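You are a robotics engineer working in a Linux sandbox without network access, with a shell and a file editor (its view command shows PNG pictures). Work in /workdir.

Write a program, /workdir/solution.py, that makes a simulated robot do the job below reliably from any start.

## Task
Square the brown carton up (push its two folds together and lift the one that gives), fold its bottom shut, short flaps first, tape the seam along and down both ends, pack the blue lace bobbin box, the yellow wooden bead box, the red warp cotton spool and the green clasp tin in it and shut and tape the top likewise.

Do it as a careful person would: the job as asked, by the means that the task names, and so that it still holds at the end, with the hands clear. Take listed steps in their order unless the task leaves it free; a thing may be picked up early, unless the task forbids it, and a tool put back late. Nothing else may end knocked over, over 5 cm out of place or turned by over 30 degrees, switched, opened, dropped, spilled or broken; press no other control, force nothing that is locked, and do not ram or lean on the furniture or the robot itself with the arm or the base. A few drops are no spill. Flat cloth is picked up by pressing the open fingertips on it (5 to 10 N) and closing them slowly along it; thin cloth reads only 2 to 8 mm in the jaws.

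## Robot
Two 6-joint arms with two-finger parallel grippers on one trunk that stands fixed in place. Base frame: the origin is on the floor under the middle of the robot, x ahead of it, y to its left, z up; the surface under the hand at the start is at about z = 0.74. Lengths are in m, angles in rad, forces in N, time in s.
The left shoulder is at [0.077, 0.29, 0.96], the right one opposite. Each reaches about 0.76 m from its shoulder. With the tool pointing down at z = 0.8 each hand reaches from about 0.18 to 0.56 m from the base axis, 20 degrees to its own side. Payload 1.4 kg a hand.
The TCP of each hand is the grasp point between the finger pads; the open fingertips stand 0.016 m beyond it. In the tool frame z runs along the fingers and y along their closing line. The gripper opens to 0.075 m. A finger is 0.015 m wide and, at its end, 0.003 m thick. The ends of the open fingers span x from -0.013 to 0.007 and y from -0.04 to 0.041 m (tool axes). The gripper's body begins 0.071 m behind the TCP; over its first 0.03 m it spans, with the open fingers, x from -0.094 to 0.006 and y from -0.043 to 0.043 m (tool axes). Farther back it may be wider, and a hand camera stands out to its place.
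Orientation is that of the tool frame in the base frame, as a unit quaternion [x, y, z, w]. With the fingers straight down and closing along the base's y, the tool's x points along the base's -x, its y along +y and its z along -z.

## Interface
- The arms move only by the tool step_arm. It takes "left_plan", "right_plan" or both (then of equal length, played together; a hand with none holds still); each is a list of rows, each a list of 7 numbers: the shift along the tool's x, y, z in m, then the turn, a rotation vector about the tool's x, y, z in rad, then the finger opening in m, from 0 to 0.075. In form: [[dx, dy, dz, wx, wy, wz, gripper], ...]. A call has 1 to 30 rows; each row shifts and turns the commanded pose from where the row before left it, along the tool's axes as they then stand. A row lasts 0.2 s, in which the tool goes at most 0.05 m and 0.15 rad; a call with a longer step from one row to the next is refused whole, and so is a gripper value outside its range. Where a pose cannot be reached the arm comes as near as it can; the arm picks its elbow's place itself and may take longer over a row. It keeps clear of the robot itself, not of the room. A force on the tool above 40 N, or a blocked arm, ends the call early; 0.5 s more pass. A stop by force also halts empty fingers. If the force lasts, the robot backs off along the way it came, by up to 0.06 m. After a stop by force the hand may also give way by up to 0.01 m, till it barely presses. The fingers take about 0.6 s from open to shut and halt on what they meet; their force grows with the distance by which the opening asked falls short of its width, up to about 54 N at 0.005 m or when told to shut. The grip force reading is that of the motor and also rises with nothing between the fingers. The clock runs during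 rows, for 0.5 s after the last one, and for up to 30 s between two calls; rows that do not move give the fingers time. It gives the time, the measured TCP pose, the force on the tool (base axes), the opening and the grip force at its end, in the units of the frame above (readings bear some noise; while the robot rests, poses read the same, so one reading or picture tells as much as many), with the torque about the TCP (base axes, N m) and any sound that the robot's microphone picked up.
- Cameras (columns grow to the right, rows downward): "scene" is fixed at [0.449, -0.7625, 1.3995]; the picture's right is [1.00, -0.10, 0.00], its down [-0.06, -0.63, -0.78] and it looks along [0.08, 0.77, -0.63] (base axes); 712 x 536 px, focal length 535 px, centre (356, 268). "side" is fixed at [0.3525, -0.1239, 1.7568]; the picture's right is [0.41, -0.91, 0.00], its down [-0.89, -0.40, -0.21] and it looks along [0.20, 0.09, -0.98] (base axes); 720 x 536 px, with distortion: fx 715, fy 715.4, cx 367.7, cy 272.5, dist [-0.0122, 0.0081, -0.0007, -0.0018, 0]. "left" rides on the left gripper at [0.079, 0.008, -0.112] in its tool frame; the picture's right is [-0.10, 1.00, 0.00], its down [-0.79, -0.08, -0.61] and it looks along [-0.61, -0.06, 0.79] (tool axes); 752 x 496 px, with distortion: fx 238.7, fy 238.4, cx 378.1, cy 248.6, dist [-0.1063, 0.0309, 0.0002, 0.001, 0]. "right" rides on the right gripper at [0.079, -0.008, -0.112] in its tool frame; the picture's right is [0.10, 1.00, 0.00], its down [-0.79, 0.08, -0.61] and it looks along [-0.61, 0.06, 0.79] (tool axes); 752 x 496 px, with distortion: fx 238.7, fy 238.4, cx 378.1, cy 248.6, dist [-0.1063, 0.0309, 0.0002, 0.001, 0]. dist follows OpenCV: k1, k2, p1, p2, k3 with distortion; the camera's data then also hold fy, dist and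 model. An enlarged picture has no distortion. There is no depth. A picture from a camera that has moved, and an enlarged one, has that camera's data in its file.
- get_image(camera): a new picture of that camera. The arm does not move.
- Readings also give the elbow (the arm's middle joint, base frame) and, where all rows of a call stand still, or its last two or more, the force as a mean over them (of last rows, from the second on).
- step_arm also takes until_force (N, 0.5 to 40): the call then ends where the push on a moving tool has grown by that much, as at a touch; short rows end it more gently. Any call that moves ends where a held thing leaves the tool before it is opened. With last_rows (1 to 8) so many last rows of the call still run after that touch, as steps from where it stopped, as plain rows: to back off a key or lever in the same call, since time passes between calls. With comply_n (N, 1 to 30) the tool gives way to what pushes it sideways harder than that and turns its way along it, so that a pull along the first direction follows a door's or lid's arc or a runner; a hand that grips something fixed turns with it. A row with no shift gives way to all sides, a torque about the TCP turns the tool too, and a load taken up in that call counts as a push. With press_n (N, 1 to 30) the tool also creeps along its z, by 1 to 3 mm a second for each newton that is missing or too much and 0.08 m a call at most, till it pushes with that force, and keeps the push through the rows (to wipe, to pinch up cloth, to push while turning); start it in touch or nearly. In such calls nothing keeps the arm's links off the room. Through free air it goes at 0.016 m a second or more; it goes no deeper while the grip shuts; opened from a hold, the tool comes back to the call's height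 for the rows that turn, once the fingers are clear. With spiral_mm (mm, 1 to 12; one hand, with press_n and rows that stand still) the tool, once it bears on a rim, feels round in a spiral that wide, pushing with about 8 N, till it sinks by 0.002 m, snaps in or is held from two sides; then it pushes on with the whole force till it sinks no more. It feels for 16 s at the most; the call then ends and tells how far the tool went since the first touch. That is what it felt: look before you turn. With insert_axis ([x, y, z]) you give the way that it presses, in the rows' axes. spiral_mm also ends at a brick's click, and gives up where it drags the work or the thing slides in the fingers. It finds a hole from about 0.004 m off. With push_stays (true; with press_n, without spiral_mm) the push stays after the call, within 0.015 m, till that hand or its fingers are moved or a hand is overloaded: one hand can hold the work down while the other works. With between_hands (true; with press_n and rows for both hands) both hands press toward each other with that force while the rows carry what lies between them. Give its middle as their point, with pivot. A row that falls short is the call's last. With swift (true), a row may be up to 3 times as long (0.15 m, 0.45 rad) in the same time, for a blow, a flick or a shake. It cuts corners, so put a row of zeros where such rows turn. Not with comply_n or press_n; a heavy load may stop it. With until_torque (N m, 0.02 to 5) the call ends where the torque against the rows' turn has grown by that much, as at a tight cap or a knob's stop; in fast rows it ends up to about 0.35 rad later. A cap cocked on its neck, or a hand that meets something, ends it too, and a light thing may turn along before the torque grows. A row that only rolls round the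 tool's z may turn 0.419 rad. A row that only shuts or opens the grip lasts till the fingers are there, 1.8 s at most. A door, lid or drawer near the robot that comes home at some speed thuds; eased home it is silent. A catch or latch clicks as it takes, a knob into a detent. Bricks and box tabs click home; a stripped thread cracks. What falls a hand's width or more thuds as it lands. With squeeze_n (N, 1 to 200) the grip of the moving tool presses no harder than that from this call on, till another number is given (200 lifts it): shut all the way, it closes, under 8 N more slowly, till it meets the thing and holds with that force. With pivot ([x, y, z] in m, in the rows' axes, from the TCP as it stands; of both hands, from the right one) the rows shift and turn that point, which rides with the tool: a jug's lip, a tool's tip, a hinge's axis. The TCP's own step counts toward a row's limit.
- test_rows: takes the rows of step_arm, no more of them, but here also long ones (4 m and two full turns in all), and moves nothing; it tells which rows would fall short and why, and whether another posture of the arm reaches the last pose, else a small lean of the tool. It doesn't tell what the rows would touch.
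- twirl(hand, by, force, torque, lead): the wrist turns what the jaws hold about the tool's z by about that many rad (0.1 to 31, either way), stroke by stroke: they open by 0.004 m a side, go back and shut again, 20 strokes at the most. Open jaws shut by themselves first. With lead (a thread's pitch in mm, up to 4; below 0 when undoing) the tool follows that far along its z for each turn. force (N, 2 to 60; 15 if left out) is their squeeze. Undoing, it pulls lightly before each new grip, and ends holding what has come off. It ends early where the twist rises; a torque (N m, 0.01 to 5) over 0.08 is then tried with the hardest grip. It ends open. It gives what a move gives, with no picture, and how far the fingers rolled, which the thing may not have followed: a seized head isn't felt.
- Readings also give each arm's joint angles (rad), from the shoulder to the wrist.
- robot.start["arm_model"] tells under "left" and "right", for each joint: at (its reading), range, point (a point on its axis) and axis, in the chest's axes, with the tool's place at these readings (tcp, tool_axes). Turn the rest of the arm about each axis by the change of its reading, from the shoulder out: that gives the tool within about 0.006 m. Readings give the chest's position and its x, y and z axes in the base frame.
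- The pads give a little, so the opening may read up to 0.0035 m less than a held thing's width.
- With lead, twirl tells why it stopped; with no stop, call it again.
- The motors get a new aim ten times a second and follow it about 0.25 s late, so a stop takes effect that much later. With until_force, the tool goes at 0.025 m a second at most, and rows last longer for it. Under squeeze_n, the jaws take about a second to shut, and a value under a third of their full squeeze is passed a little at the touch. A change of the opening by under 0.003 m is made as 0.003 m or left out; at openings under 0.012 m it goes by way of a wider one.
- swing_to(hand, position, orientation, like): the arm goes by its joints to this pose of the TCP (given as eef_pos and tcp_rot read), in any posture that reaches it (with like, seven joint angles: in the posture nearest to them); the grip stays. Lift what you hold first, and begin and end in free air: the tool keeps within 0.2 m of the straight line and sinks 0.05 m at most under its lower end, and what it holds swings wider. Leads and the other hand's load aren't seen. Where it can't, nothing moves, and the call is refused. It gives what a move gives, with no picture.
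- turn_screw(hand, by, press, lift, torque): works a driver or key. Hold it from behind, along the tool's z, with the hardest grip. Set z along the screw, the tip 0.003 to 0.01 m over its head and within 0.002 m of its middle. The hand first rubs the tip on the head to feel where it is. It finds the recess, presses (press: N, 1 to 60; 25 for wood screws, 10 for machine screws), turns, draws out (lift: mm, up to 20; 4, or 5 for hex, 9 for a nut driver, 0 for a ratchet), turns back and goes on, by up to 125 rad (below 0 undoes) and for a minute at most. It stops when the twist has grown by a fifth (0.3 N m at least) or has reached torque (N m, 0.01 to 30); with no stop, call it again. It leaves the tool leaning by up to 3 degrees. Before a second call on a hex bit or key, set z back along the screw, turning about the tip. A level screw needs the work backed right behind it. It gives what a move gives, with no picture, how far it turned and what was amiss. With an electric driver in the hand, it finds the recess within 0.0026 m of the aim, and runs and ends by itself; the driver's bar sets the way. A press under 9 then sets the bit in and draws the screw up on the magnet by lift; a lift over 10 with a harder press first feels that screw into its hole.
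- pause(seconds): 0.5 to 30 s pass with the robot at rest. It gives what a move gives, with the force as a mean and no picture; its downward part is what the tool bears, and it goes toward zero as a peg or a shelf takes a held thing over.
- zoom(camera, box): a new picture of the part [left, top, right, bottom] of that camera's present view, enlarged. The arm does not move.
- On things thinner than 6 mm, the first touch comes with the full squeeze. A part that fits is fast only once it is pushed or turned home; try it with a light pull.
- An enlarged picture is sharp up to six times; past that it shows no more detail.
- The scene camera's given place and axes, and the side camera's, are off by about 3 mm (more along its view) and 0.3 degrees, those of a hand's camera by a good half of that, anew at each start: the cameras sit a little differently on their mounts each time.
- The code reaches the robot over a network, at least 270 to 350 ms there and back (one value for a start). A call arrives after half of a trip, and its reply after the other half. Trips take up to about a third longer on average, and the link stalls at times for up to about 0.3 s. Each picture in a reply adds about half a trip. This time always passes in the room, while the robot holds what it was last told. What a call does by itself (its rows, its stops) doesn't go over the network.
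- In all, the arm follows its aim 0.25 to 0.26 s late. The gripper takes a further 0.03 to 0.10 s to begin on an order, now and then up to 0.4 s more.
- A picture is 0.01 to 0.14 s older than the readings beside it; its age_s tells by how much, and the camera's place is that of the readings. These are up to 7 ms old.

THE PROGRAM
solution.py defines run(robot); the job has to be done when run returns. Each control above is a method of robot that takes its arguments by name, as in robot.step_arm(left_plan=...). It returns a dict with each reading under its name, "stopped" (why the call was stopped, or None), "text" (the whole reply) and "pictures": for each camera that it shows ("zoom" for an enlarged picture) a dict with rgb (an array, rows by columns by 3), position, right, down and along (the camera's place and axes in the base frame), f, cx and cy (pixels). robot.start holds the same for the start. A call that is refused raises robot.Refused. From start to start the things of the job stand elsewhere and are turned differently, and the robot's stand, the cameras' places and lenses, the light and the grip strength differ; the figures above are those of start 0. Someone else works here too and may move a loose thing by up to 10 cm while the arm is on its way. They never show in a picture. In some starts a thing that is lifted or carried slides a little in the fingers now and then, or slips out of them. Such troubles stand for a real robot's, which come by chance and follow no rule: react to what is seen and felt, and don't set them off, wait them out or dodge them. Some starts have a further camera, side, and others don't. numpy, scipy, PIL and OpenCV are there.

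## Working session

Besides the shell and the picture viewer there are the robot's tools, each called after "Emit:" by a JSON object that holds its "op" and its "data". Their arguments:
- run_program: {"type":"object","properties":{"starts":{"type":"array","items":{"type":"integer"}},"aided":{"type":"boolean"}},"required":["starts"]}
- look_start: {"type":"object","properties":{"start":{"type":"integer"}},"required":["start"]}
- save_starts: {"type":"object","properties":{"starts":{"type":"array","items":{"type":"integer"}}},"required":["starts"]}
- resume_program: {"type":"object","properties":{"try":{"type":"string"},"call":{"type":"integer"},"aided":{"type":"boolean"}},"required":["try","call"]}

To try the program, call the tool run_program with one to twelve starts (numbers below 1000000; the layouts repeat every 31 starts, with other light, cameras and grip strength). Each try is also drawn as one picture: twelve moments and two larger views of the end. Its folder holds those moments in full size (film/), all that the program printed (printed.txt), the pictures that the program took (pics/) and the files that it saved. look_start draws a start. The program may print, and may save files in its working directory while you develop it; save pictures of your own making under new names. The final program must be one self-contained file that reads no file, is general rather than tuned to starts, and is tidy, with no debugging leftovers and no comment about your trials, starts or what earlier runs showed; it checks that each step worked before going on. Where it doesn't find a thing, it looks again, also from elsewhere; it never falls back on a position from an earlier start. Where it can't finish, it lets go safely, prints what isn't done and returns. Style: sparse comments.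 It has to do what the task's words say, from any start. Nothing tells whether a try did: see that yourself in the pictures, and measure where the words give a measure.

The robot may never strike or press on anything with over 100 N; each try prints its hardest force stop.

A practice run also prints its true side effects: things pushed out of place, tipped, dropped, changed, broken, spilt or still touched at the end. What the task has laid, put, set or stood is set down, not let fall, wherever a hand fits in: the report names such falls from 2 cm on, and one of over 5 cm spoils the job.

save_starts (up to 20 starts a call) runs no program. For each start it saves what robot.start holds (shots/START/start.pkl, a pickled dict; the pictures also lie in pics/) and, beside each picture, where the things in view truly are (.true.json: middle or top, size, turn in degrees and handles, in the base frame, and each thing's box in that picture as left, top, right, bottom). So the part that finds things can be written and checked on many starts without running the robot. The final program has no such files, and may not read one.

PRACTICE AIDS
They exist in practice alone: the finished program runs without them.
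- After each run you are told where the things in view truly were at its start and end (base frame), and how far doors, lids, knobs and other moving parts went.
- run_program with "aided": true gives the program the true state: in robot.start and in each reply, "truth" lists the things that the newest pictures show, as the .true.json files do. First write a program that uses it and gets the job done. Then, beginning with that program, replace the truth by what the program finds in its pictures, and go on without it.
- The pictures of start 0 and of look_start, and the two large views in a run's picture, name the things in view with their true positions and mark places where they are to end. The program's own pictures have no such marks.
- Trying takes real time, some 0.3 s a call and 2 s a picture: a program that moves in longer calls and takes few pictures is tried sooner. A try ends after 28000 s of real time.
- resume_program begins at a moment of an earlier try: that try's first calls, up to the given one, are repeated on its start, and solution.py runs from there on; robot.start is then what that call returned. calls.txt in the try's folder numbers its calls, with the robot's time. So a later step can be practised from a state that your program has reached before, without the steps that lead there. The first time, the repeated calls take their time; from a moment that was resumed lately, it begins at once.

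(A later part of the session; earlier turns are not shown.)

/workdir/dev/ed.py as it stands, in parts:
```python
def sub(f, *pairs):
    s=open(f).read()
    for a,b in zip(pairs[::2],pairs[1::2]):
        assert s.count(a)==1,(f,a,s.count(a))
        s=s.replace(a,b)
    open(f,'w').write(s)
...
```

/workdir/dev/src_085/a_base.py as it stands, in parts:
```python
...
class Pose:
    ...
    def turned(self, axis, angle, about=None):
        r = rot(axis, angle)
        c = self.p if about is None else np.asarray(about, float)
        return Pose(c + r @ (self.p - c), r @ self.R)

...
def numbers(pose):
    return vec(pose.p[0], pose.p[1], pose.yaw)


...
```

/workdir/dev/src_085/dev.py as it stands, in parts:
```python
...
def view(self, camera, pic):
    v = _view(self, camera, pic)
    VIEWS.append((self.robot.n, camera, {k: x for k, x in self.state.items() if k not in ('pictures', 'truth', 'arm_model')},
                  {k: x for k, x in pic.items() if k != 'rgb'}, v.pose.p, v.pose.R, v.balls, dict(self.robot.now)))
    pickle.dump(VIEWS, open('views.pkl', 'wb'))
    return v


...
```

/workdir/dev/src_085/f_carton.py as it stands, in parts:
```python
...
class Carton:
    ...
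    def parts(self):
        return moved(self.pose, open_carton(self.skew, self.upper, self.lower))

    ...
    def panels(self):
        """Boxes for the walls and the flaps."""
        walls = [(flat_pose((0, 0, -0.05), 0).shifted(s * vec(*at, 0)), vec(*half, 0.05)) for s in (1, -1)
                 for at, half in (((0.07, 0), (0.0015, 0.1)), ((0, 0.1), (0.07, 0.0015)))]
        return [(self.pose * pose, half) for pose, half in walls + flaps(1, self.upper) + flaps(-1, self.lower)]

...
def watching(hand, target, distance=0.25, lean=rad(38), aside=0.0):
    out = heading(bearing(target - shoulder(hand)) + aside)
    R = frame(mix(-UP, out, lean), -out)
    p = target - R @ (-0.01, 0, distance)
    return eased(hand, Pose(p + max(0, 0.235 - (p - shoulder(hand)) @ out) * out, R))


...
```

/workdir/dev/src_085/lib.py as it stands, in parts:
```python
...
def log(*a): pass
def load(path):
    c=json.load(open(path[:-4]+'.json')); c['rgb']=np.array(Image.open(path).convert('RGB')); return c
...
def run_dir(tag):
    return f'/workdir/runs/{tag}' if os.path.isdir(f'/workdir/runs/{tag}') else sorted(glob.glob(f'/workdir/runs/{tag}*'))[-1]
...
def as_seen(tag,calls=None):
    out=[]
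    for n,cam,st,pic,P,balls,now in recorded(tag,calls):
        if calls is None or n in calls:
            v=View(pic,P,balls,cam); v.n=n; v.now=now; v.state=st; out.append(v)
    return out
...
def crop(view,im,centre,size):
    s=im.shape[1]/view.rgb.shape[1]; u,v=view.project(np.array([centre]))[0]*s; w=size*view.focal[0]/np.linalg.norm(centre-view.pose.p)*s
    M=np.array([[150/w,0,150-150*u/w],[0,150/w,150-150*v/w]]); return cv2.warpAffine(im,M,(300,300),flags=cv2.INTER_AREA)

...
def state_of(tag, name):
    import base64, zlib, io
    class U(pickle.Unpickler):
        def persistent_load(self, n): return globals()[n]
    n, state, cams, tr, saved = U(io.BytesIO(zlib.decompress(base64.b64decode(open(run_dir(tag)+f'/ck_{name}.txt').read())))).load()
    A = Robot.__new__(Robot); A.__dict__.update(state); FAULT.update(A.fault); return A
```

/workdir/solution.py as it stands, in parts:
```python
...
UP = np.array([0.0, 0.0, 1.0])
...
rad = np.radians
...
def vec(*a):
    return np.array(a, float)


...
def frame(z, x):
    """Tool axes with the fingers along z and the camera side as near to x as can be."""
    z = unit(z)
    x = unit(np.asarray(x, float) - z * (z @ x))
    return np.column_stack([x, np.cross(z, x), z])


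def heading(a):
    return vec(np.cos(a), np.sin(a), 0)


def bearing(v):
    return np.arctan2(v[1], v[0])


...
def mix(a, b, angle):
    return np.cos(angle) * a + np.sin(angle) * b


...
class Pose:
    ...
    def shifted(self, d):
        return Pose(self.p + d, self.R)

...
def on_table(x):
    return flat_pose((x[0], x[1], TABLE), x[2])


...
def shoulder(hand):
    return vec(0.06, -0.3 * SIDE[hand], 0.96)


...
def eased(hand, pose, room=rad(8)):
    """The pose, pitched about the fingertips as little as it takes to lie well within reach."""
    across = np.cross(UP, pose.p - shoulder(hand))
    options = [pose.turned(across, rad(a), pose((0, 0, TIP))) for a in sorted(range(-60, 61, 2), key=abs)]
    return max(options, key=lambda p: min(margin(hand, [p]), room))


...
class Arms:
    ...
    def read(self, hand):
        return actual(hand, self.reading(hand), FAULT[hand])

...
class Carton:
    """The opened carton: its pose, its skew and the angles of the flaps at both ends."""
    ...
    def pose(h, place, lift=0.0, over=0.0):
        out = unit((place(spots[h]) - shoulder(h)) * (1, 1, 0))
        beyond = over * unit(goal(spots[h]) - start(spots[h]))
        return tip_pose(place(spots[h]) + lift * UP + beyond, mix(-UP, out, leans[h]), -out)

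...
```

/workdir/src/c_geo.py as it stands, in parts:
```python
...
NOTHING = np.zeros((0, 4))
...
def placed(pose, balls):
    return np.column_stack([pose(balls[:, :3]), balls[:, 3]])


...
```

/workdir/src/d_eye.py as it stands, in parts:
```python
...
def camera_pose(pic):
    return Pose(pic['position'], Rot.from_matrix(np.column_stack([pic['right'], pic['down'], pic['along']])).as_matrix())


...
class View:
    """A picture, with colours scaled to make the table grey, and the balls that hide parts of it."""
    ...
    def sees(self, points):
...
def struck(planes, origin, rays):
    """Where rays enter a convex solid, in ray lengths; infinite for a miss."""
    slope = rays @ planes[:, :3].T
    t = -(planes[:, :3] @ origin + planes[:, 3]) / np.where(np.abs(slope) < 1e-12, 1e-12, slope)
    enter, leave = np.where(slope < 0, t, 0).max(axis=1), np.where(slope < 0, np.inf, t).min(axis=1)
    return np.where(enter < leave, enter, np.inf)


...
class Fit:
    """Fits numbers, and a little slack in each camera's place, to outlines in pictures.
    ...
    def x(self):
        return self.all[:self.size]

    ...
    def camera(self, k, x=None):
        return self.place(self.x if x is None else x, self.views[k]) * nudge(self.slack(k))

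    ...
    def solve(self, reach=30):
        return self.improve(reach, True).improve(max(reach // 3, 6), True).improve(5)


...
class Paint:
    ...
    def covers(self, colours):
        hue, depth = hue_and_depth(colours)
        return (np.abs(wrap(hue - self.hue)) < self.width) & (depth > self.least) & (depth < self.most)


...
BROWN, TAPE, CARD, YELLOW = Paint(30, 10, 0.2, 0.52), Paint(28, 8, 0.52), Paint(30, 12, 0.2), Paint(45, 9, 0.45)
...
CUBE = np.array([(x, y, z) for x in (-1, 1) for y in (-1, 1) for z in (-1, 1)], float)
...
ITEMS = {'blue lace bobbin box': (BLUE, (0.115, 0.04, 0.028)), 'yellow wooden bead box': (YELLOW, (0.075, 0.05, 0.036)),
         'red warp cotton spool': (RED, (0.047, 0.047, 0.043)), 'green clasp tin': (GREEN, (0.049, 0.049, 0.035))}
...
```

View /workdir/runs/086_start115/film.png

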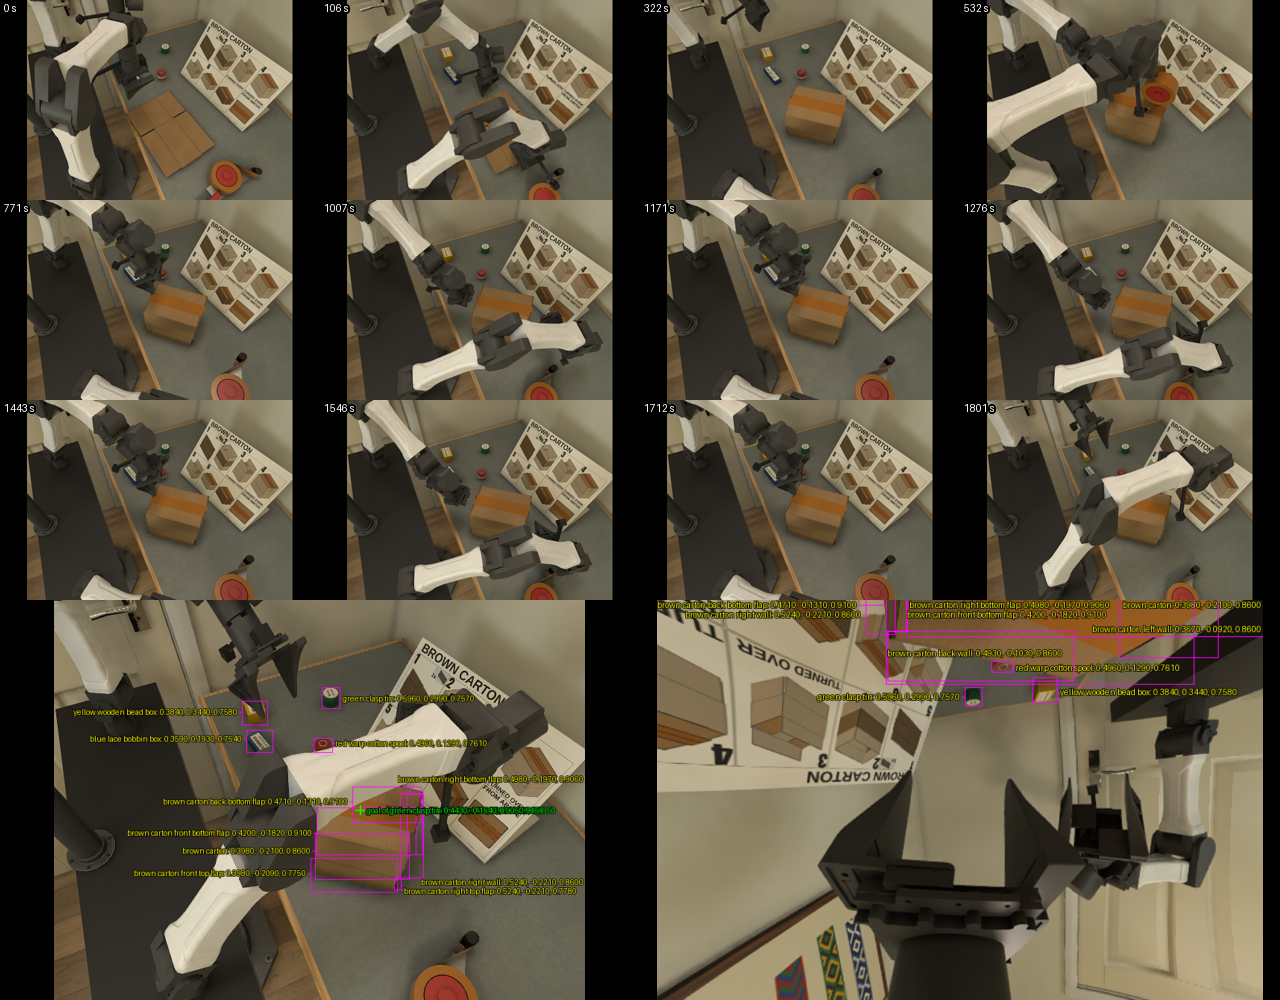

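```bash
cd /workdir; grep -n "SETBACK\|LETGO" -B6 runs/081_start104/log.txt | cut -c1-200 | head -30; python3 - <<'E'
ns={}; exec(open('solution.py').read(),ns); globals().update(ns)
old={}; exec(''.join(open(f).read() for f in sorted(__import__('glob').glob('dev/src_081/[a-w]_*.py'))),old)
c=Carton(on_table((0.425,-0.145,rad(46))).shifted(0.17*UP))
for n in old,ns:
    print(n['watching']('right',c.pose((0,-0.1,-0.03)),0.18,rad(54),rad(75)).p.round(3), [n['watching']('right',vec(x,y,0.8),aside=rad(a)).p.round(3) for x,y,a in((0.425,-0.145,8),(0.44,-0.19,8),(0.44,-0.19,33))])
E
ls runs/086_start121/pics | grep png | tr '\n' ' ' | sed 's/.*\(4[0-9][0-9]_.*\)/\1/' | cut -c1-100; awk '$4=="swing_to"' runs/086_start121/calls.txt | tail -26 | head -6;  awk '$4=="swing_to"' runs/086_start112/calls.txt | head -22 | tr '\n' ';'
```

```text
84-   spot green clasp tin [0.47   0.325  0.0435] [0.4693 0.3248 0.0435] 0.61 62 None
85-#60 t142 r [352 -290 970] e[1 -1 -1|0 0 0] F[1 0 0] o49.8 
86-== MARK s1 call 60
87-==== STEP 2 square the carton up t 141.5
88-#61 t145 l [322 74 918] e[-1 2 -2|0 0 1] F[4 -1 0] o75.0 ["right hand out of reach, approached as far as the arm can: row 12 (row 12: the arm would meet the robot's body"]
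89-#61 t145 r [259 -230 936] e[7 -4 5|-0 1 -3] F[0 -0 0] o74.8 
90:!!SETBACK open_up it found no way there; nothing moved
91-#62 t146 l [321 74 918] e[-0 0 -0|0 0 -0] F[3 -2 0] o75.0 
92-#63 t148 l [309 115 978] e[0 -2 -0|0 -0 -0] F[0 -1 -2] o75.0 
93-#65 t150 r [259 -230 936] e[0 0 -0|0 0 0] F[1 -0 0] o74.8 
94-#66 t152 r [230 -250 1003] e[1 -0 -1|-0 -0 0] F[-0 2 -2] o74.8 
95-#68 t155 l [322 73 921] e[-1 0 1|-0 -0 -0] F[-0 1 2] o75.0 ["right hand out of reach, approached as far as the arm can: row 3 (row 3: the arm would meet the robot's body; "]
96-#68 t155 r [250 -230 946] e[-2 -4 16|-0 1 -1] F[1 0 2] o74.8 
97:!!SETBACK open_up it found no way there; nothing moved
--
498-#443 t845 r [353 -289 970] e[2 1 -2|0 -0 0] F[-2 -1 -2] o74.8 
499-#444 t849 l [468 324 842] e[1 1 2|-0 -0 -0] F[-6 -1 -1] o67.0 
500-   spot green clasp tin [0.4693 0.3248 0.0435] [0.4685 0.3247 0.0435] 0.64 65 None
501-#446 t851 l [468 323 803] e[2 1 3|-0 0 -0] F[-4 1 1] o67.0 
502-#447 t853 l [467 322 767] e[2 -1 4|-0 -0 -0] F[-2 1 2] o67.0 
503-#448 t857 l [466 322 765] e[1 -1 1|-0 0 -0] F[-2 1 -0] o0.0 
504:!!SETBACK pack the fingers missed the green clasp tin
--
514-#460 t880 r [351 -289 970] e[0 -0 -1|0 -0 0] F[-3 0 -2] o74.8 
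515-#461 t884 l [465 322 842] e[-1 -1 2|-0 -0 -0] F[-3 -1 0] o66.9 
516-   spot green clasp tin [0.4685 0.3247 0.0435] [0.4685 0.3247 0.0435] 0.0 0 None
517-#463 t888 l [323 316 991] e[-0 1 -0|-0 1 0] F[2 1 2] o66.9 
518-   spots [(array([0.545, 0.345]), np.float64(0.44))]
519-   find green clasp tin [0.5634 0.3521 0.6259] 1 0.58 61
520:!!SETBACK pack the green clasp tin has moved
[ 0.484 -0.365  0.978] [array([ 0.286, -0.228,  0.991]), array([ 0.292, -0.256,  0.991]), array([ 0.334, -0.312,  0.991])]
[ 0.505 -0.095  0.978] [array([ 0.29 , -0.226,  0.991]), array([ 0.297, -0.254,  0.991]), array([ 0.377, -0.263,  0.991])]
497_side.png 500_left.png 501_right.png 502_scene.png 503_side.png 506_left.png 507_right.png 508_sc
45 88.9 s swing_to
46 90.1 s swing_to
424 787.7 s swing_to
427 791.5 s swing_to
458 828.5 s swing_to
461 832.3 s swing_to
79 176.3 s swing_to;80 177.5 s swing_to;94 197.6 s swing_to;95 198.7 s swing_to;109 218.9 s swing_to;110 220.0 s swing_to;124 239.9 s swing_to;125 240.9 s swing_to;139 258.9 s swing_to;140 260.0 s swing_to;211 383.7 s swing_to;213 385.9 s swing_to;237 428.9 s swing_to;239 431.1 s swing_to;263 474.2 s swing_to;265 476.4 s swing_to;357 665.9 s swing_to;360 669.9 s swing_to;414 788.6 s swing_to;417 792.8 s swing_to;470 909.4 s swing_to;473 913.3 s swing_to;
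```

View /workdir/runs/086_start121/film.png

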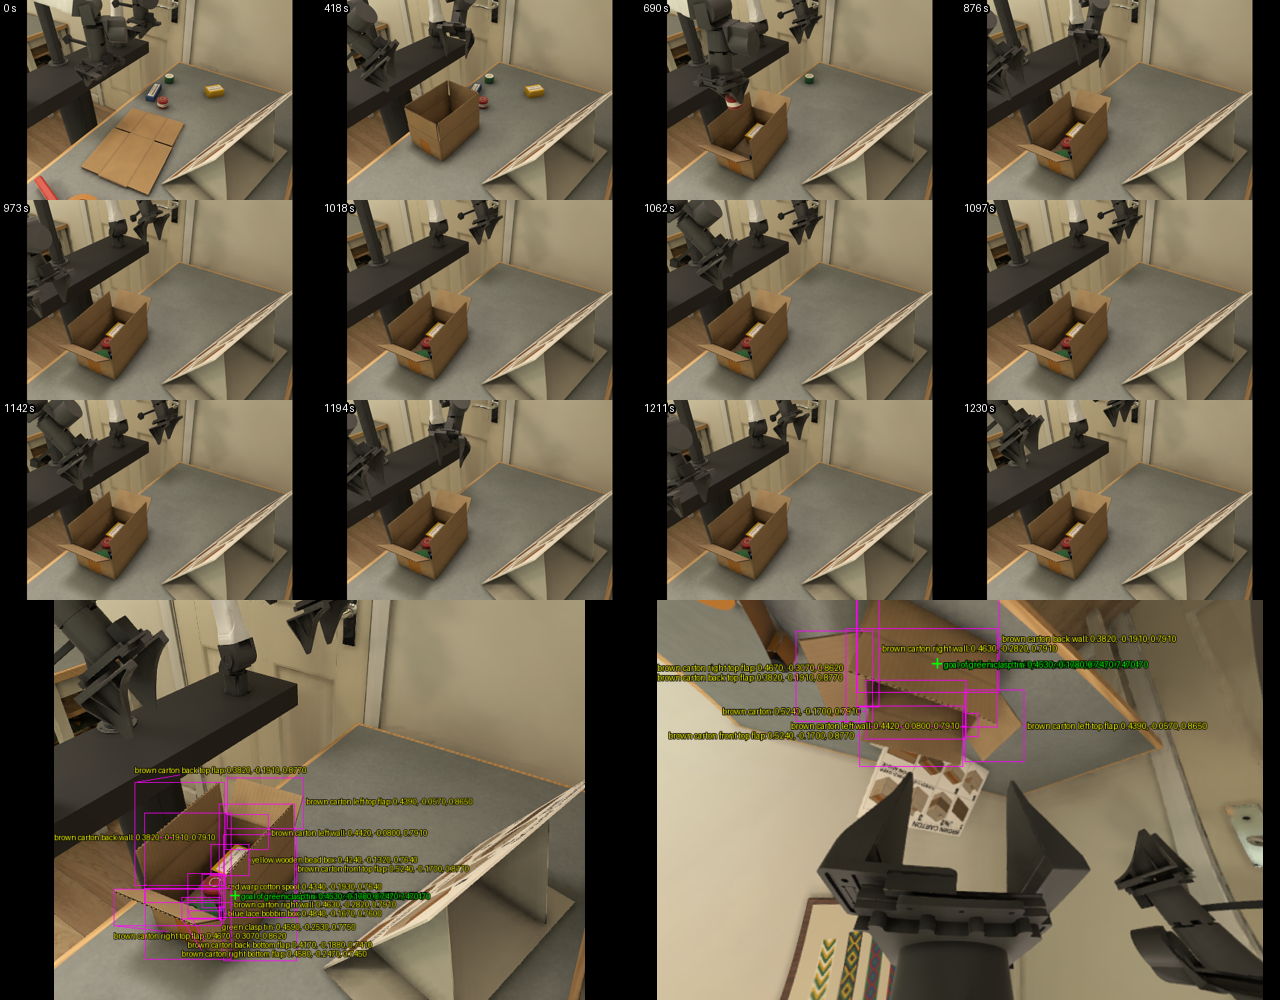

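```bash
cd /workdir; sed -n 395,425p runs/086_start121/calls.txt | tr '\n' ';'; ls runs/086_start121/pics | grep "^\(39\|40\|41\|42\|43\).*png" | tr '\n' ' '; echo; sed -n 140,266p runs/086_start112/calls.txt | awk '{printf "%s:%s ", $1, substr($4,1,3)}'; ls runs/086_start112/pics | grep "^\(1[6-9]\|2[0-8]\).*left.png" | tr '\n' ' '
```

```text
395 738.7 s step_arm;396 740.7 s step_arm;397 742.4 s step_arm;398 742.7 s get_image;399 745.6 s step_arm;400 753.6 s step_arm;401 753.9 s get_image;402 755.4 s step_arm;403 757.0 s step_arm;404 759.6 s step_arm;405 761.4 s step_arm;406 765.1 s step_arm;407 765.4 s get_image;408 765.9 s get_image;409 766.3 s get_image;410 766.9 s get_image;411 770.0 s step_arm;412 771.4 s step_arm;413 773.0 s step_arm;414 774.7 s step_arm;415 776.1 s step_arm;416 778.4 s step_arm;417 780.0 s step_arm;418 780.3 s get_image;419 780.8 s get_image;420 781.4 s get_image;421 781.9 s get_image;422 785.0 s step_arm;423 786.7 s step_arm;424 787.7 s swing_to;425 788.8 s step_arm;395_left.png 396_right.png 397_scene.png 398_side.png 406_left.png 407_right.png 408_scene.png 409_side.png 411_left.png 412_right.png 413_scene.png 414_side.png 417_left.png 428_left.png 432_right.png 438_left.png 439_right.png 
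140:swi 141:ste 142:get 143:get 144:get 145:get 146:ste 147:get 148:get 149:get 150:get 151:ste 152:ste 153:ste 154:ste 155:ste 156:ste 157:ste 158:ste 159:ste 160:ste 161:ste 162:ste 163:ste 164:pau 165:ste 166:ste 167:get 168:get 169:get 170:get 171:ste 172:get 173:get 174:get 175:get 176:ste 177:ste 178:ste 179:ste 180:ste 181:ste 182:ste 183:ste 184:get 185:get 186:get 187:get 188:ste 189:get 190:get 191:get 192:get 193:ste 194:get 195:get 196:get 197:get 198:ste 199:ste 200:ste 201:ste 202:ste 203:ste 204:ste 205:get 206:get 207:get 208:get 209:ste 210:ste 211:swi 212:ste 213:swi 214:ste 215:get 216:get 217:get 218:get 219:ste 220:get 221:get 222:get 223:get 224:ste 225:ste 226:ste 227:ste 228:ste 229:ste 230:ste 231:get 232:get 233:get 234:get 235:ste 236:ste 237:swi 238:ste 239:swi 240:ste 241:get 242:get 243:get 244:get 245:ste 246:get 247:get 248:get 249:get 250:ste 251:ste 252:ste 253:ste 254:ste 255:ste 256:ste 257:get 258:get 259:get 260:get 261:ste 262:ste 263:swi 264:ste 265:swi 266:ste 162_left.png 167_left.png 189_left.png 194_left.png 207_left.png 212_left.png 217_left.png 229_left.png 239_left.png 244_left.png 256_left.png 266_left.png 271_left.png 283_left.png 
```

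```bash
cd /workdir; python3 - <<'E'
from PIL import Image
fs=['086_start121/pics/407_right','086_start121/pics/412_right','086_start121/pics/413_scene','086_start112/pics/229_left','086_start112/pics/256_left','086_start112/pics/283_left']
W=Image.new('RGB',(1500,900))
for k,f in enumerate(fs):
    im=Image.open(f'runs/{f}.png').convert('RGB')
    im=im.crop((200,0,530,297)) if 'scene' not in f else im.crop((80,180,330,405))
    W.paste(im.resize((500,450),Image.BICUBIC),(k%3*500,k//3*450))
W.save('/tmp/m.png')
E
```

```text
(no output)
```

View /tmp/m.png

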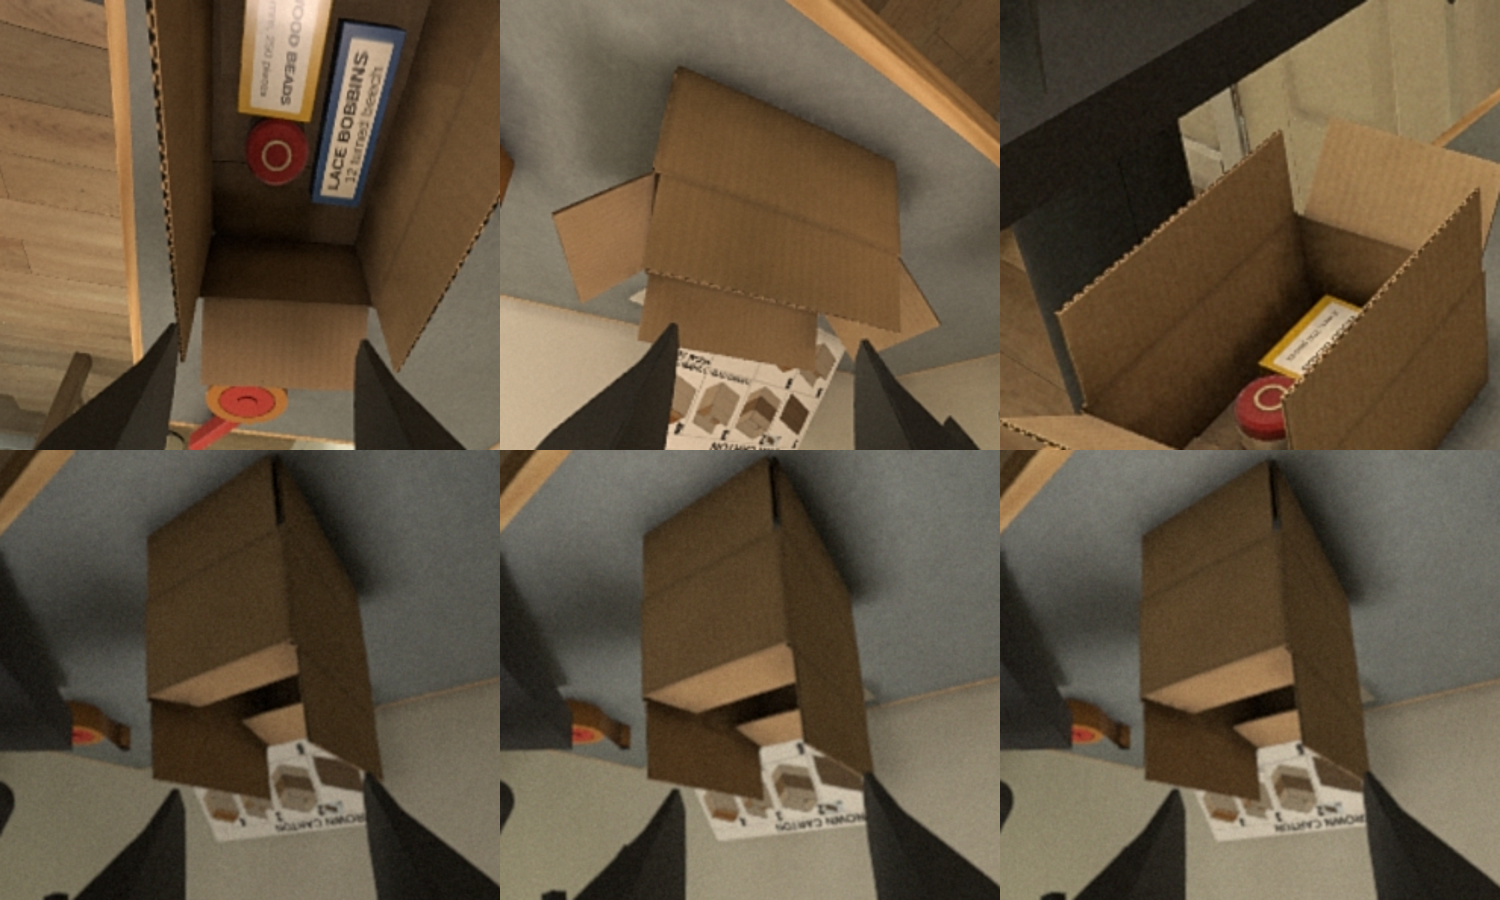

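```bash
cd /workdir; ls runs/086_start121/pics | grep "^\(43\|44\|45\|46\|47\).*png" | tr '\n' ' '; python3 - <<'E'
from PIL import Image
import glob
rs=[f for f in sorted(glob.glob('runs/086_start121/pics/4[3-7]*_right.png'))]
print(rs)
fs=rs[0:3]+[rs[2].replace('right','scene').replace(rs[2][-13:-10],str(int(rs[2][-13:-10])+1))]+rs[4:5]+[rs[2].replace('right','side').replace(rs[2][-13:-10],str(int(rs[2][-13:-10])+2))]
W=Image.new('RGB',(1500,900))
for k,f in enumerate(fs):
    im=Image.open(f).convert('RGB')
    im=im.crop((200,0,530,297)) if 'right' in f else im.crop((80,230,330,455)) if 'scene' in f else im
    W.paste(im.resize((500,450),Image.BICUBIC),(k%3*500,k//3*450))
W.save('/tmp/m.png')
E
```

```text
432_right.png 438_left.png 439_right.png 440_scene.png 441_side.png 449_left.png 450_right.png 451_scene.png 452_side.png 460_left.png 461_right.png 462_scene.png 463_side.png 466_left.png 467_right.png 468_scene.png 469_side.png 472_left.png 473_right.png 474_scene.png 475_side.png 478_left.png 479_right.png ['runs/086_start121/pics/432_right.png', 'runs/086_start121/pics/439_right.png', 'runs/086_start121/pics/450_right.png', 'runs/086_start121/pics/461_right.png', 'runs/086_start121/pics/467_right.png', 'runs/086_start121/pics/473_right.png', 'runs/086_start121/pics/479_right.png']
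```

View /tmp/m.png

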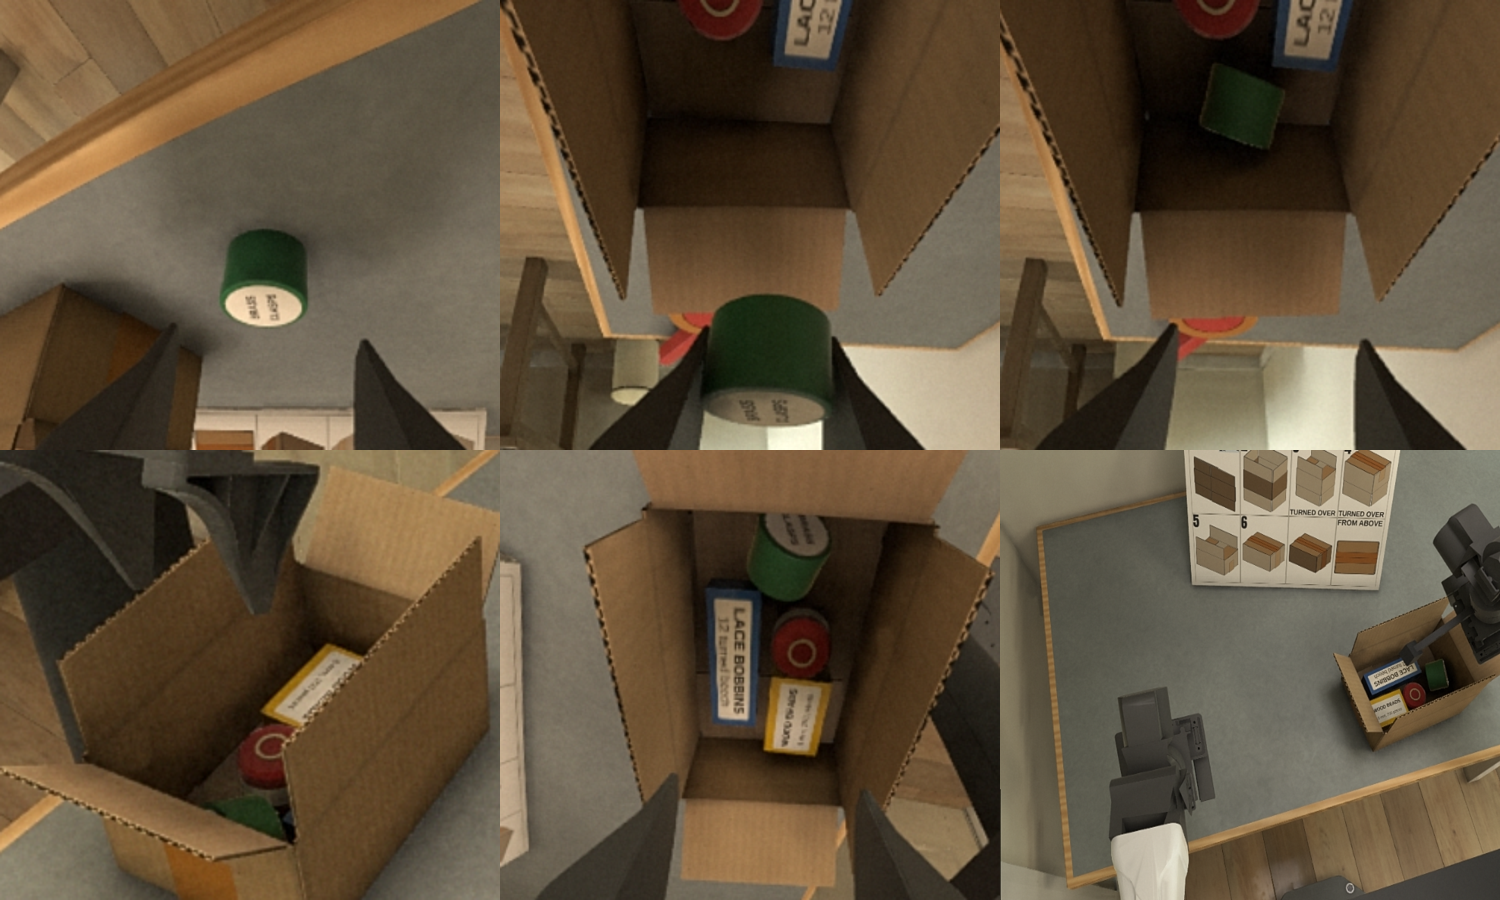

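```bash
cd /workdir/src; python3 - <<'E'
exec(open('/workdir/dev/ed.py').read())
sub('f_carton.py', """    out = heading(bearing(target - shoulder(hand)) + aside)
    R = frame(mix(-UP, out, lean), -out)
    p = target - R @ (-0.01, 0, distance)
    return eased(hand, Pose(p + max(0, 0.235 - (p - shoulder(hand)) @ out) * out, R))
""", """    ahead, out = [heading(bearing(target - shoulder(hand)) + a) for a in (0, aside)]
    R = frame(mix(-UP, out, lean), -out)
    p = target - R @ (-0.01, 0, distance)
    return eased(hand, Pose(p + max(0, 0.235 - (p - shoulder(hand)) @ ahead) * ahead, R))
""")
E
python3 final.py >/dev/null; cd ..; grep -h "gone" runs/081_*/log.txt | awk '{printf "%s/%s ", $2,$3; if (NR%2==0) printf "| "}'; echo; cat > /tmp/t1.py <<'E'
import json,glob,pickle,sys
from PIL import Image
ns={}; exec(open('/workdir/solution.py').read(),ns); globals().update(ns)
old={}; exec(''.join(open(f).read() for f in sorted(glob.glob('/workdir/dev/src_081/[a-w]_*.py'))),old)
for z in 0.17,0.1:
  c=Carton(on_table((0.425,-0.145,rad(46))).shifted(z*UP))
  print([n['watching']('right',c.pose((0,-0.1,-0.03)),0.18,rad(54),rad(75)).p.round(3) for n in (old,ns)])
print([(np.linalg.norm(old['watching'](h,vec(x,y,0.8),d,rad(l),rad(a)).p-watching(h,vec(x,y,0.8),d,rad(l),rad(a)).p)).round(3) for x,y in((0.425,-0.145),(0.44,-0.19),(0.44,-0.1)) for h,d,l,aa in (('right',0.25,38,(8,33,-12)),('left',0.28,48,(-20,5,-40))) for a in aa])
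print(open('/workdir/runs/086_start112/pics/229_left.json').read()[:900])
E
python3 /tmp/t1.py; cat src/lib.py | head -40
```

```text
0.99/8.1 0.16/1.8 | 0.99/7.8 0.12/1.7 | 1.0/5.5 0.2/2.8 | 0.99/7.8 0.15/2.6 | 0.99/8.5 0.18/2.1 | 0.99/9.7 0.16/2.0 | 1.0/7.0 0.18/2.6 | 0.99/7.0 0.17/2.4 | 0.99/6.2 0.23/2.5 | 0.99/7.6 0.15/2.3 | 0.99/5.9 0.18/2.3 | 0.99/7.9 0.15/2.2 | 0.99/5.6 0.24/2.8 | 0.99/6.5 0.17/2.8 | 0.99/8.8 0.15/2.6 | 1.0/6.0 0.2/3.0 | 0.98/7.1 0.16/2.9 | 0.99/6.8 0.23/2.6 | 0.99/8.6 0.15/2.4 | 0.99/7.1 0.19/2.3 | 0.99/6.3 0.12/2.2 | 0.98/7.0 0.23/2.4 | 1.0/9.0 0.2/2.3 | 
[array([ 0.484, -0.365,  0.978]), array([ 0.484, -0.365,  0.978])]
[array([ 0.486, -0.365,  0.908]), array([ 0.486, -0.365,  0.908])]
[np.float64(0.0), np.float64(0.0), np.float64(0.0), np.float64(0.0), np.float64(0.0), np.float64(0.0), np.float64(0.0), np.float64(0.0), np.float64(0.0), np.float64(0.0), np.float64(0.0), np.float64(0.0), np.float64(0.0), np.float64(0.0), np.float64(0.0), np.float64(0.0), np.float64(0.0), np.float64(0.0)]
{"position": [0.3166, 0.1918, 1.0565], "right": [0.9683, 0.2393, 0.072], "down": [-0.0557, -0.0742, 0.9957], "along": [0.2436, -0.9681, -0.0585], "f": 238.7, "cx": 378.1, "cy": 248.6, "fy": 238.4, "dist": [-0.1063, 0.0309, 0.0002, 0.001, 0], "model": "radial", "age_s": 0.049}
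import sys, json, glob, pickle, os
from PIL import Image
for f in sorted(glob.glob('/workdir/src/[a-w]_*.py')):
    exec(compile(open(f).read(), f, 'exec'))
np.set_printoptions(precision=4,suppress=True,linewidth=200)
deg=np.degrees
def log(*a): pass
def load(path):
    c=json.load(open(path[:-4]+'.json')); c['rgb']=np.array(Image.open(path).convert('RGB')); return c
def start_of(s):
    st=pickle.load(open(f'/workdir/shots/{s}/start.pkl','rb'))
    return st,{t['name']:t for c in st['pictures'] for t in json.load(open(f'/workdir/shots/{s}/pics/000_{c}.true.json'))['things']}
def read(st,h): return Pose(st[h+'_eef_pos'],Rot.from_quat(st[h+'_tcp_rot']).as_matrix())
def flat_true(T):
    t=T['brown carton back wall']; v=-unit(vec(*t['axis'][:2],0)); u=np.cross(v,UP)
    a,b=[vec(*T[f'brown carton back {n} flap']['centre']) for n in('bottom','top')] if 'brown carton back top flap' in T and 'brown carton back bottom flap' in T else (0*v,v)
    return flat_pose(vec(*t['centre'][:2],TABLE)-0.07*u,bearing(v))
def overlay(sights,scale=1):
    ims={}
    for view,pose,solids,tint,others in sights:
        im=ims.setdefault(id(view),cv2.resize(view.rgb.astype(np.uint8),None,fx=scale,fy=scale,interpolation=cv2.INTER_CUBIC))
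        w,n=outline(view,pose,solids,others)
        if not len(w): continue
        uv=view.project(w@np.vstack(solids),pose); e=edge_profiles(view,uv,n,tint,1).max(axis=1)
        for p,g in zip(uv,e): cv2.circle(im,tuple(int(v) for v in ((p+0.5)*scale-0.5)*16),16,(0,255,0) if g>0.5 else (255,0,255),-1,cv2.LINE_AA,4)
    return list(ims.values())
def sheet(ims,cols,w,path='/tmp/m.png'):
    ims=[cv2.resize(i,(w,int(w*i.shape[0]/i.shape[1])),interpolation=cv2.INTER_AREA) for i in ims]; h=max(i.shape[0] for i in ims)
    W=np.zeros((h*((len(ims)+cols-1)//cols),w*cols,3),np.uint8)
    for k,i in enumerate(ims): W[k//cols*h:k//cols*h+i.shape[0],k%cols*w:k%cols*w+w]=i
    Image.fromarray(W).save(path)
def run_dir(tag):
    return f'/workdir/runs/{tag}' if os.path.isdir(f'/workdir/runs/{tag}') else sorted(glob.glob(f'/workdir/runs/{tag}*'))[-1]
def recorded(tag,calls=None):
    d=run_dir(tag); V=pickle.load(open(d+'/views.pkl','rb')); out=[]
    files=sorted(glob.glob(d+'/pics/*.png'),key=lambda f:int(os.path.basename(f).split('_')[0]))
    metas={f:json.load(open(f[:-4]+'.json')) for f in files}
    for n,cam,st,meta,p,R,balls,now in V:
        f=next(f for f in files if (n==0)==('/000_' in f) and np.allclose(metas[f]['position'],meta['position'],atol=2e-4) and abs(metas[f]['f']-meta['f'])<0.2); files.remove(f)
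        if calls is not None and n not in calls: continue
```

```bash
cd /workdir; sed -n 40,73p src/lib.py | cut -c1-220; cat > /tmp/t2.py <<'E'
exec(open('/workdir/src/lib.py').read())
def gone(c,view,y):
    points = c.pose(np.mgrid[-0.055:0.055:12j, y:y:1j, 0.012:0.058:12j].reshape(3, -1).T)
    colours = view.colours(points[view.sees(points)])
    q=np.percentile(colours[:, 0] + 0.05, (2,5,95))
    return [round(float(v),2) for v in (CARD.covers(colours).mean(), q[2]/q[1], q[2]/q[0])]
def views(d,n):
    out=[]
    for k,cam in enumerate(('left','right','scene','side')):
        f=f'/workdir/runs/{d}/pics/{n+k:03d}_{cam}.png'
        if os.path.exists(f):
            p=load(f); out.append(View(p,camera_pose(p),NOTHING if k>1 else placed(camera_pose(p),np.zeros((0,4))),cam,(0.008,0.04) if k<2 else (0.003,0.005)))
    return out
for n in 229,256,283:
    V=views('086_start112',n)
    c=Carton(on_table((0.425,-0.145,rad(46))).shifted(0.17*UP),0,(0,0,1.5,1.5))
    def carton(x): return Carton(c.pose.turned(UP,x[2],c.middle).shifted((x[0],x[1],0)),x[3],c.upper,c.lower)
    fit=Fit(V,lambda x:carton(x).parts(),np.zeros(4),(0.015,0.015,0.1,0.04)).solve(42)
    V[0].pose=fit.camera(0); k=carton(fit.x)
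    print(n,fit.support,numbers(k.place),gone(k,V[0],0.1),gone(k,V[0],-0.1),V[0].grey)
E
python3 /tmp/t2.py
```

```text
        if calls is not None and n not in calls: continue
        pic=dict(meta); pic['rgb']=np.array(Image.open(f).convert('RGB')); out.append((n,cam,st,pic,Pose(p,R),balls,now))
    return out
def resurvey(tag):
    R=recorded(tag)
    class B: pass
    b=B(); b.start=dict(R[0][2]); b.start['pictures']={r[1]:r[3] for r in R if r[0]==0}
    A=Robot(b); views=[]
    for n,cam,st,pic,*_ in R:
        if n>21: break
        A.state=st; views.append(A.view(cam,pic))
    T={}
    for r in R[:16][::-1]: T.update(r[6])
    return A,views,T
def as_seen(tag,calls=None):
    out=[]
    for n,cam,st,pic,P,balls,now in recorded(tag,calls):
        if calls is None or n in calls:
            v=View(pic,P,balls,cam); v.n=n; v.now=now; v.state=st; out.append(v)
    return out
def paint_fit(fit,scale=1):
    return overlay([(v,fit.camera(k),s,p,o) for k,v in enumerate(fit.views) for s,p,o in fit.shapes(fit.x)],scale)
def crop(view,im,centre,size):
    s=im.shape[1]/view.rgb.shape[1]; u,v=view.project(np.array([centre]))[0]*s; w=size*view.focal[0]/np.linalg.norm(centre-view.pose.p)*s
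    M=np.array([[150/w,0,150-150*u/w],[0,150/w,150-150*v/w]]); return cv2.warpAffine(im,M,(300,300),flags=cv2.INTER_AREA)

def true_of(*a): pass
def truth(*a): pass
def state_of(tag, name):
    import base64, zlib, io
    class U(pickle.Unpickler):
        def persistent_load(self, n): return globals()[n]
    n, state, cams, tr, saved = U(io.BytesIO(zlib.decompress(base64.b64decode(open(run_dir(tag)+f'/ck_{name}.txt').read())))).load()
    A = Robot.__new__(Robot); A.__dict__.update(state); FAULT.update(A.fault); return A
229 0.7003493376489152 [ 0.4221 -0.1472  0.8218] [1.0, 7.51, 9.84] [0.65, 2.76, 2.81] [86.0303 84.6655 77.8208]
256 0.6925331305289001 [ 0.4175 -0.1521  0.7869] [1.0, 6.32, 8.08] [0.6, 2.64, 2.71] [104.5469 103.9336  95.1895]
283 0.6959749776265203 [ 0.4152 -0.1535  0.776 ] [0.99, 6.28, 7.59] [0.58, 2.68, 2.71] [107.0083 105.873   97.4873]
```

```bash
cd /workdir; cat >> /tmp/t2.py <<'E'
    pts=k.pose(np.mgrid[-0.055:0.055:12j, -0.1:-0.1:1j, 0.012:0.058:12j].reshape(3, -1).T)
    m=CARD.covers(V[0].colours(pts)).reshape(12,12).T[::-1]
    hid=np.any([struck(ConvexHull(p(CUBE*(h+0.004))).equations,V[0].pose.p,pts-V[0].pose.p)<1 for p,h in k.panels()[4:6]],axis=0).reshape(12,12).T[::-1]
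    print('\n'.join(''.join('h' if b else '#' if a else '.' for a,b in zip(r,s)) for r,s in zip(m,hid)), m[~hid].mean())
E
python3 /tmp/t2.py | tail -26; cat > /tmp/t3.py <<'E'
exec(open('/workdir/src/lib.py').read())
def area(A,view,name):
    points=A.carton.pose(np.mgrid[-0.06:0.06:41j,-0.09:0.09:61j,-0.07:-0.07:1j].reshape(3,-1).T)
    hits=ITEMS[name][0].covers(view.colours(points)).reshape(41,61)
    return int(hits.sum()), int(ndimage.binary_opening(hits,np.ones((2,2))).sum())
for s in sys.argv[1:]:
    tag=f'081_start{s}'; L=open(run_dir(tag)+'/log.txt').read()
    marks={m:int(n) for m,n in re.findall(r'MARK (s\d+) call (\d+)',L)}
    if 's12' not in marks: continue
    V=pickle.load(open(run_dir(tag)+'/views.pkl','rb'))
    calls={k:max(n for n,cam,*_ in V if cam=='right' and n<=marks[k]) for k in ('s9','s10','s11','s12')}
    views={v.n:v for v in as_seen(tag,set(calls.values()))}
    for k,n in calls.items():
        A=state_of(tag,k); print(s,k,[area(A,views[n],name) for name in ITEMS], [np.round(p.p[:2]*1000).astype(int).tolist() for p in A.packed.values()] if k=='s12' else '')
E
python3 /tmp/t3.py 100 101 102 103 104 105 > /tmp/a & python3 /tmp/t3.py 107 108 109 110 111 > /tmp/b; wait; cat /tmp/a /tmp/b
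```

```text
256 0.6925331305289001 [ 0.4175 -0.1521  0.7869] [1.0, 6.32, 8.08] [0.6, 2.64, 2.71] [104.5469 103.9336  95.1895]
.#####.###hh
#####..###hh
#####..##hhh
####...##hhh
###....#hhhh
......#hhhhh
......#hhhhh
......hhhhhh
......hhhhhh
.....hhhhhhh
.....hhhhhhh
....hhhhhhhh 0.4069767441860465
283 0.6959749776265203 [ 0.4152 -0.1535  0.776 ] [0.99, 6.28, 7.59] [0.58, 2.68, 2.71] [107.0083 105.873   97.4873]
.#####.###hh
.#####.###hh
.#####.##hhh
.####..#hhhh
.##....#hhhh
.#.....hhhhh
.......hhhhh
......hhhhhh
......hhhhhh
.....hhhhhhh
....hhhhhhhh
....hhhhhhhh 0.38095238095238093
100 s9 [(87, 67), (30, 0), (0, 0), (0, 0)] 
100 s10 [(271, 226), (251, 243), (0, 0), (0, 0)] 
100 s11 [(102, 72), (90, 4), (187, 186), (0, 0)] 
100 s12 [(142, 89), (51, 4), (273, 264), (26, 0)] [[46, 11], [-10, 45], [-7, -11], [0, -62]]
101 s9 [(167, 143), (7, 0), (0, 0), (0, 0)] 
101 s10 [(211, 168), (249, 241), (0, 0), (0, 0)] 
101 s11 [(190, 170), (83, 29), (186, 184), (0, 0)] 
101 s12 [(135, 80), (49, 24), (0, 0), (95, 67)] [[43, 17], [-13, 54], [-10, -10], [0, -64]]
102 s9 [(107, 80), (32, 0), (0, 0), (0, 0)] 
102 s10 [(134, 101), (236, 207), (0, 0), (0, 0)] 
102 s11 [(134, 134), (59, 12), (180, 179), (0, 0)] 
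102 s12 [(127, 75), (16, 0), (221, 214), (17, 0)] [[46, 15], [-10, 51], [-8, -9], [0, -63]]
103 s9 [(97, 82), (52, 0), (0, 0), (0, 0)] 
103 s10 [(128, 92), (268, 249), (1, 0), (0, 0)] 
103 s11 [(109, 95), (110, 26), (184, 182), (0, 0)] 
103 s12 [(136, 93), (76, 0), (347, 344), (19, 0)] [[49, 14], [-6, 49], [-8, -7], [1, -61]]
104 s9 [(125, 99), (7, 0), (0, 0), (0, 0)] 
104 s10 [(157, 106), (222, 219), (0, 0), (0, 0)] 
104 s11 [(156, 126), (38, 22), (181, 180), (0, 0)] 
104 s12 [(130, 63), (1, 0), (307, 306), (11, 0)] [[39, 15], [-19, 56], [-11, -6], [-2, -63]]
105 s9 [(120, 62), (39, 0), (0, 0), (0, 0)] 
105 s10 [(184, 113), (240, 218), (1, 0), (0, 0)] 
105 s11 [(168, 137), (106, 42), (184, 183), (0, 0)] 
105 s12 [(111, 52), (55, 0), (0, 0), (17, 0)] [[44, 18], [-15, 57], [-11, -9], [2, -63]]
107 s9 [(146, 99), (24, 0), (0, 0), (0, 0)] 
107 s10 [(309, 250), (245, 219), (3, 0), (0, 0)] 
107 s11 [(128, 118), (95, 34), (182, 180), (0, 0)] 
107 s12 [(126, 68), (61, 0), (306, 303), (15, 0)] [[44, 13], [-12, 44], [-7, -11], [3, -61]]
108 s9 [(122, 71), (10, 0), (0, 0), (0, 0)] 
108 s10 [(317, 261), (214, 209), (2, 0), (0, 0)] 
108 s11 [(137, 95), (66, 31), (186, 185), (0, 0)] 
108 s12 [(139, 70), (27, 0), (256, 245), (6, 0)] [[44, 14], [-10, 56], [-12, -7], [-4, -62]]
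109 s9 [(101, 81), (79, 9), (0, 0), (0, 0)] 
109 s10 [(204, 153), (275, 250), (0, 0), (0, 0)] 
109 s11 [(132, 132), (96, 6), (170, 170), (0, 0)] 
109 s12 [(167, 128), (58, 0), (363, 354), (27, 0)] [[47, 15], [-8, 48], [-9, -5], [-3, -59]]
110 s9 [(144, 97), (1, 0), (0, 0), (0, 0)] 
110 s10 [(277, 227), (233, 215), (0, 0), (0, 0)] 
110 s11 [(183, 150), (38, 17), (179, 178), (0, 0)] 
110 s12 [(148, 96), (2, 0), (243, 241), (30, 4)] [[44, 19], [-14, 54], [-11, -5], [0, -61]]
111 s9 [(155, 115), (69, 4), (1, 0), (0, 0)] 
111 s10 [(207, 158), (264, 220), (3, 0), (0, 0)] 
111 s11 [(185, 166), (92, 21), (181, 181), (0, 0)] 
111 s12 [(145, 82), (61, 14), (293, 290), (24, 0)] [[43, 16], [-15, 53], [-9, -9], [0, -61]]
```

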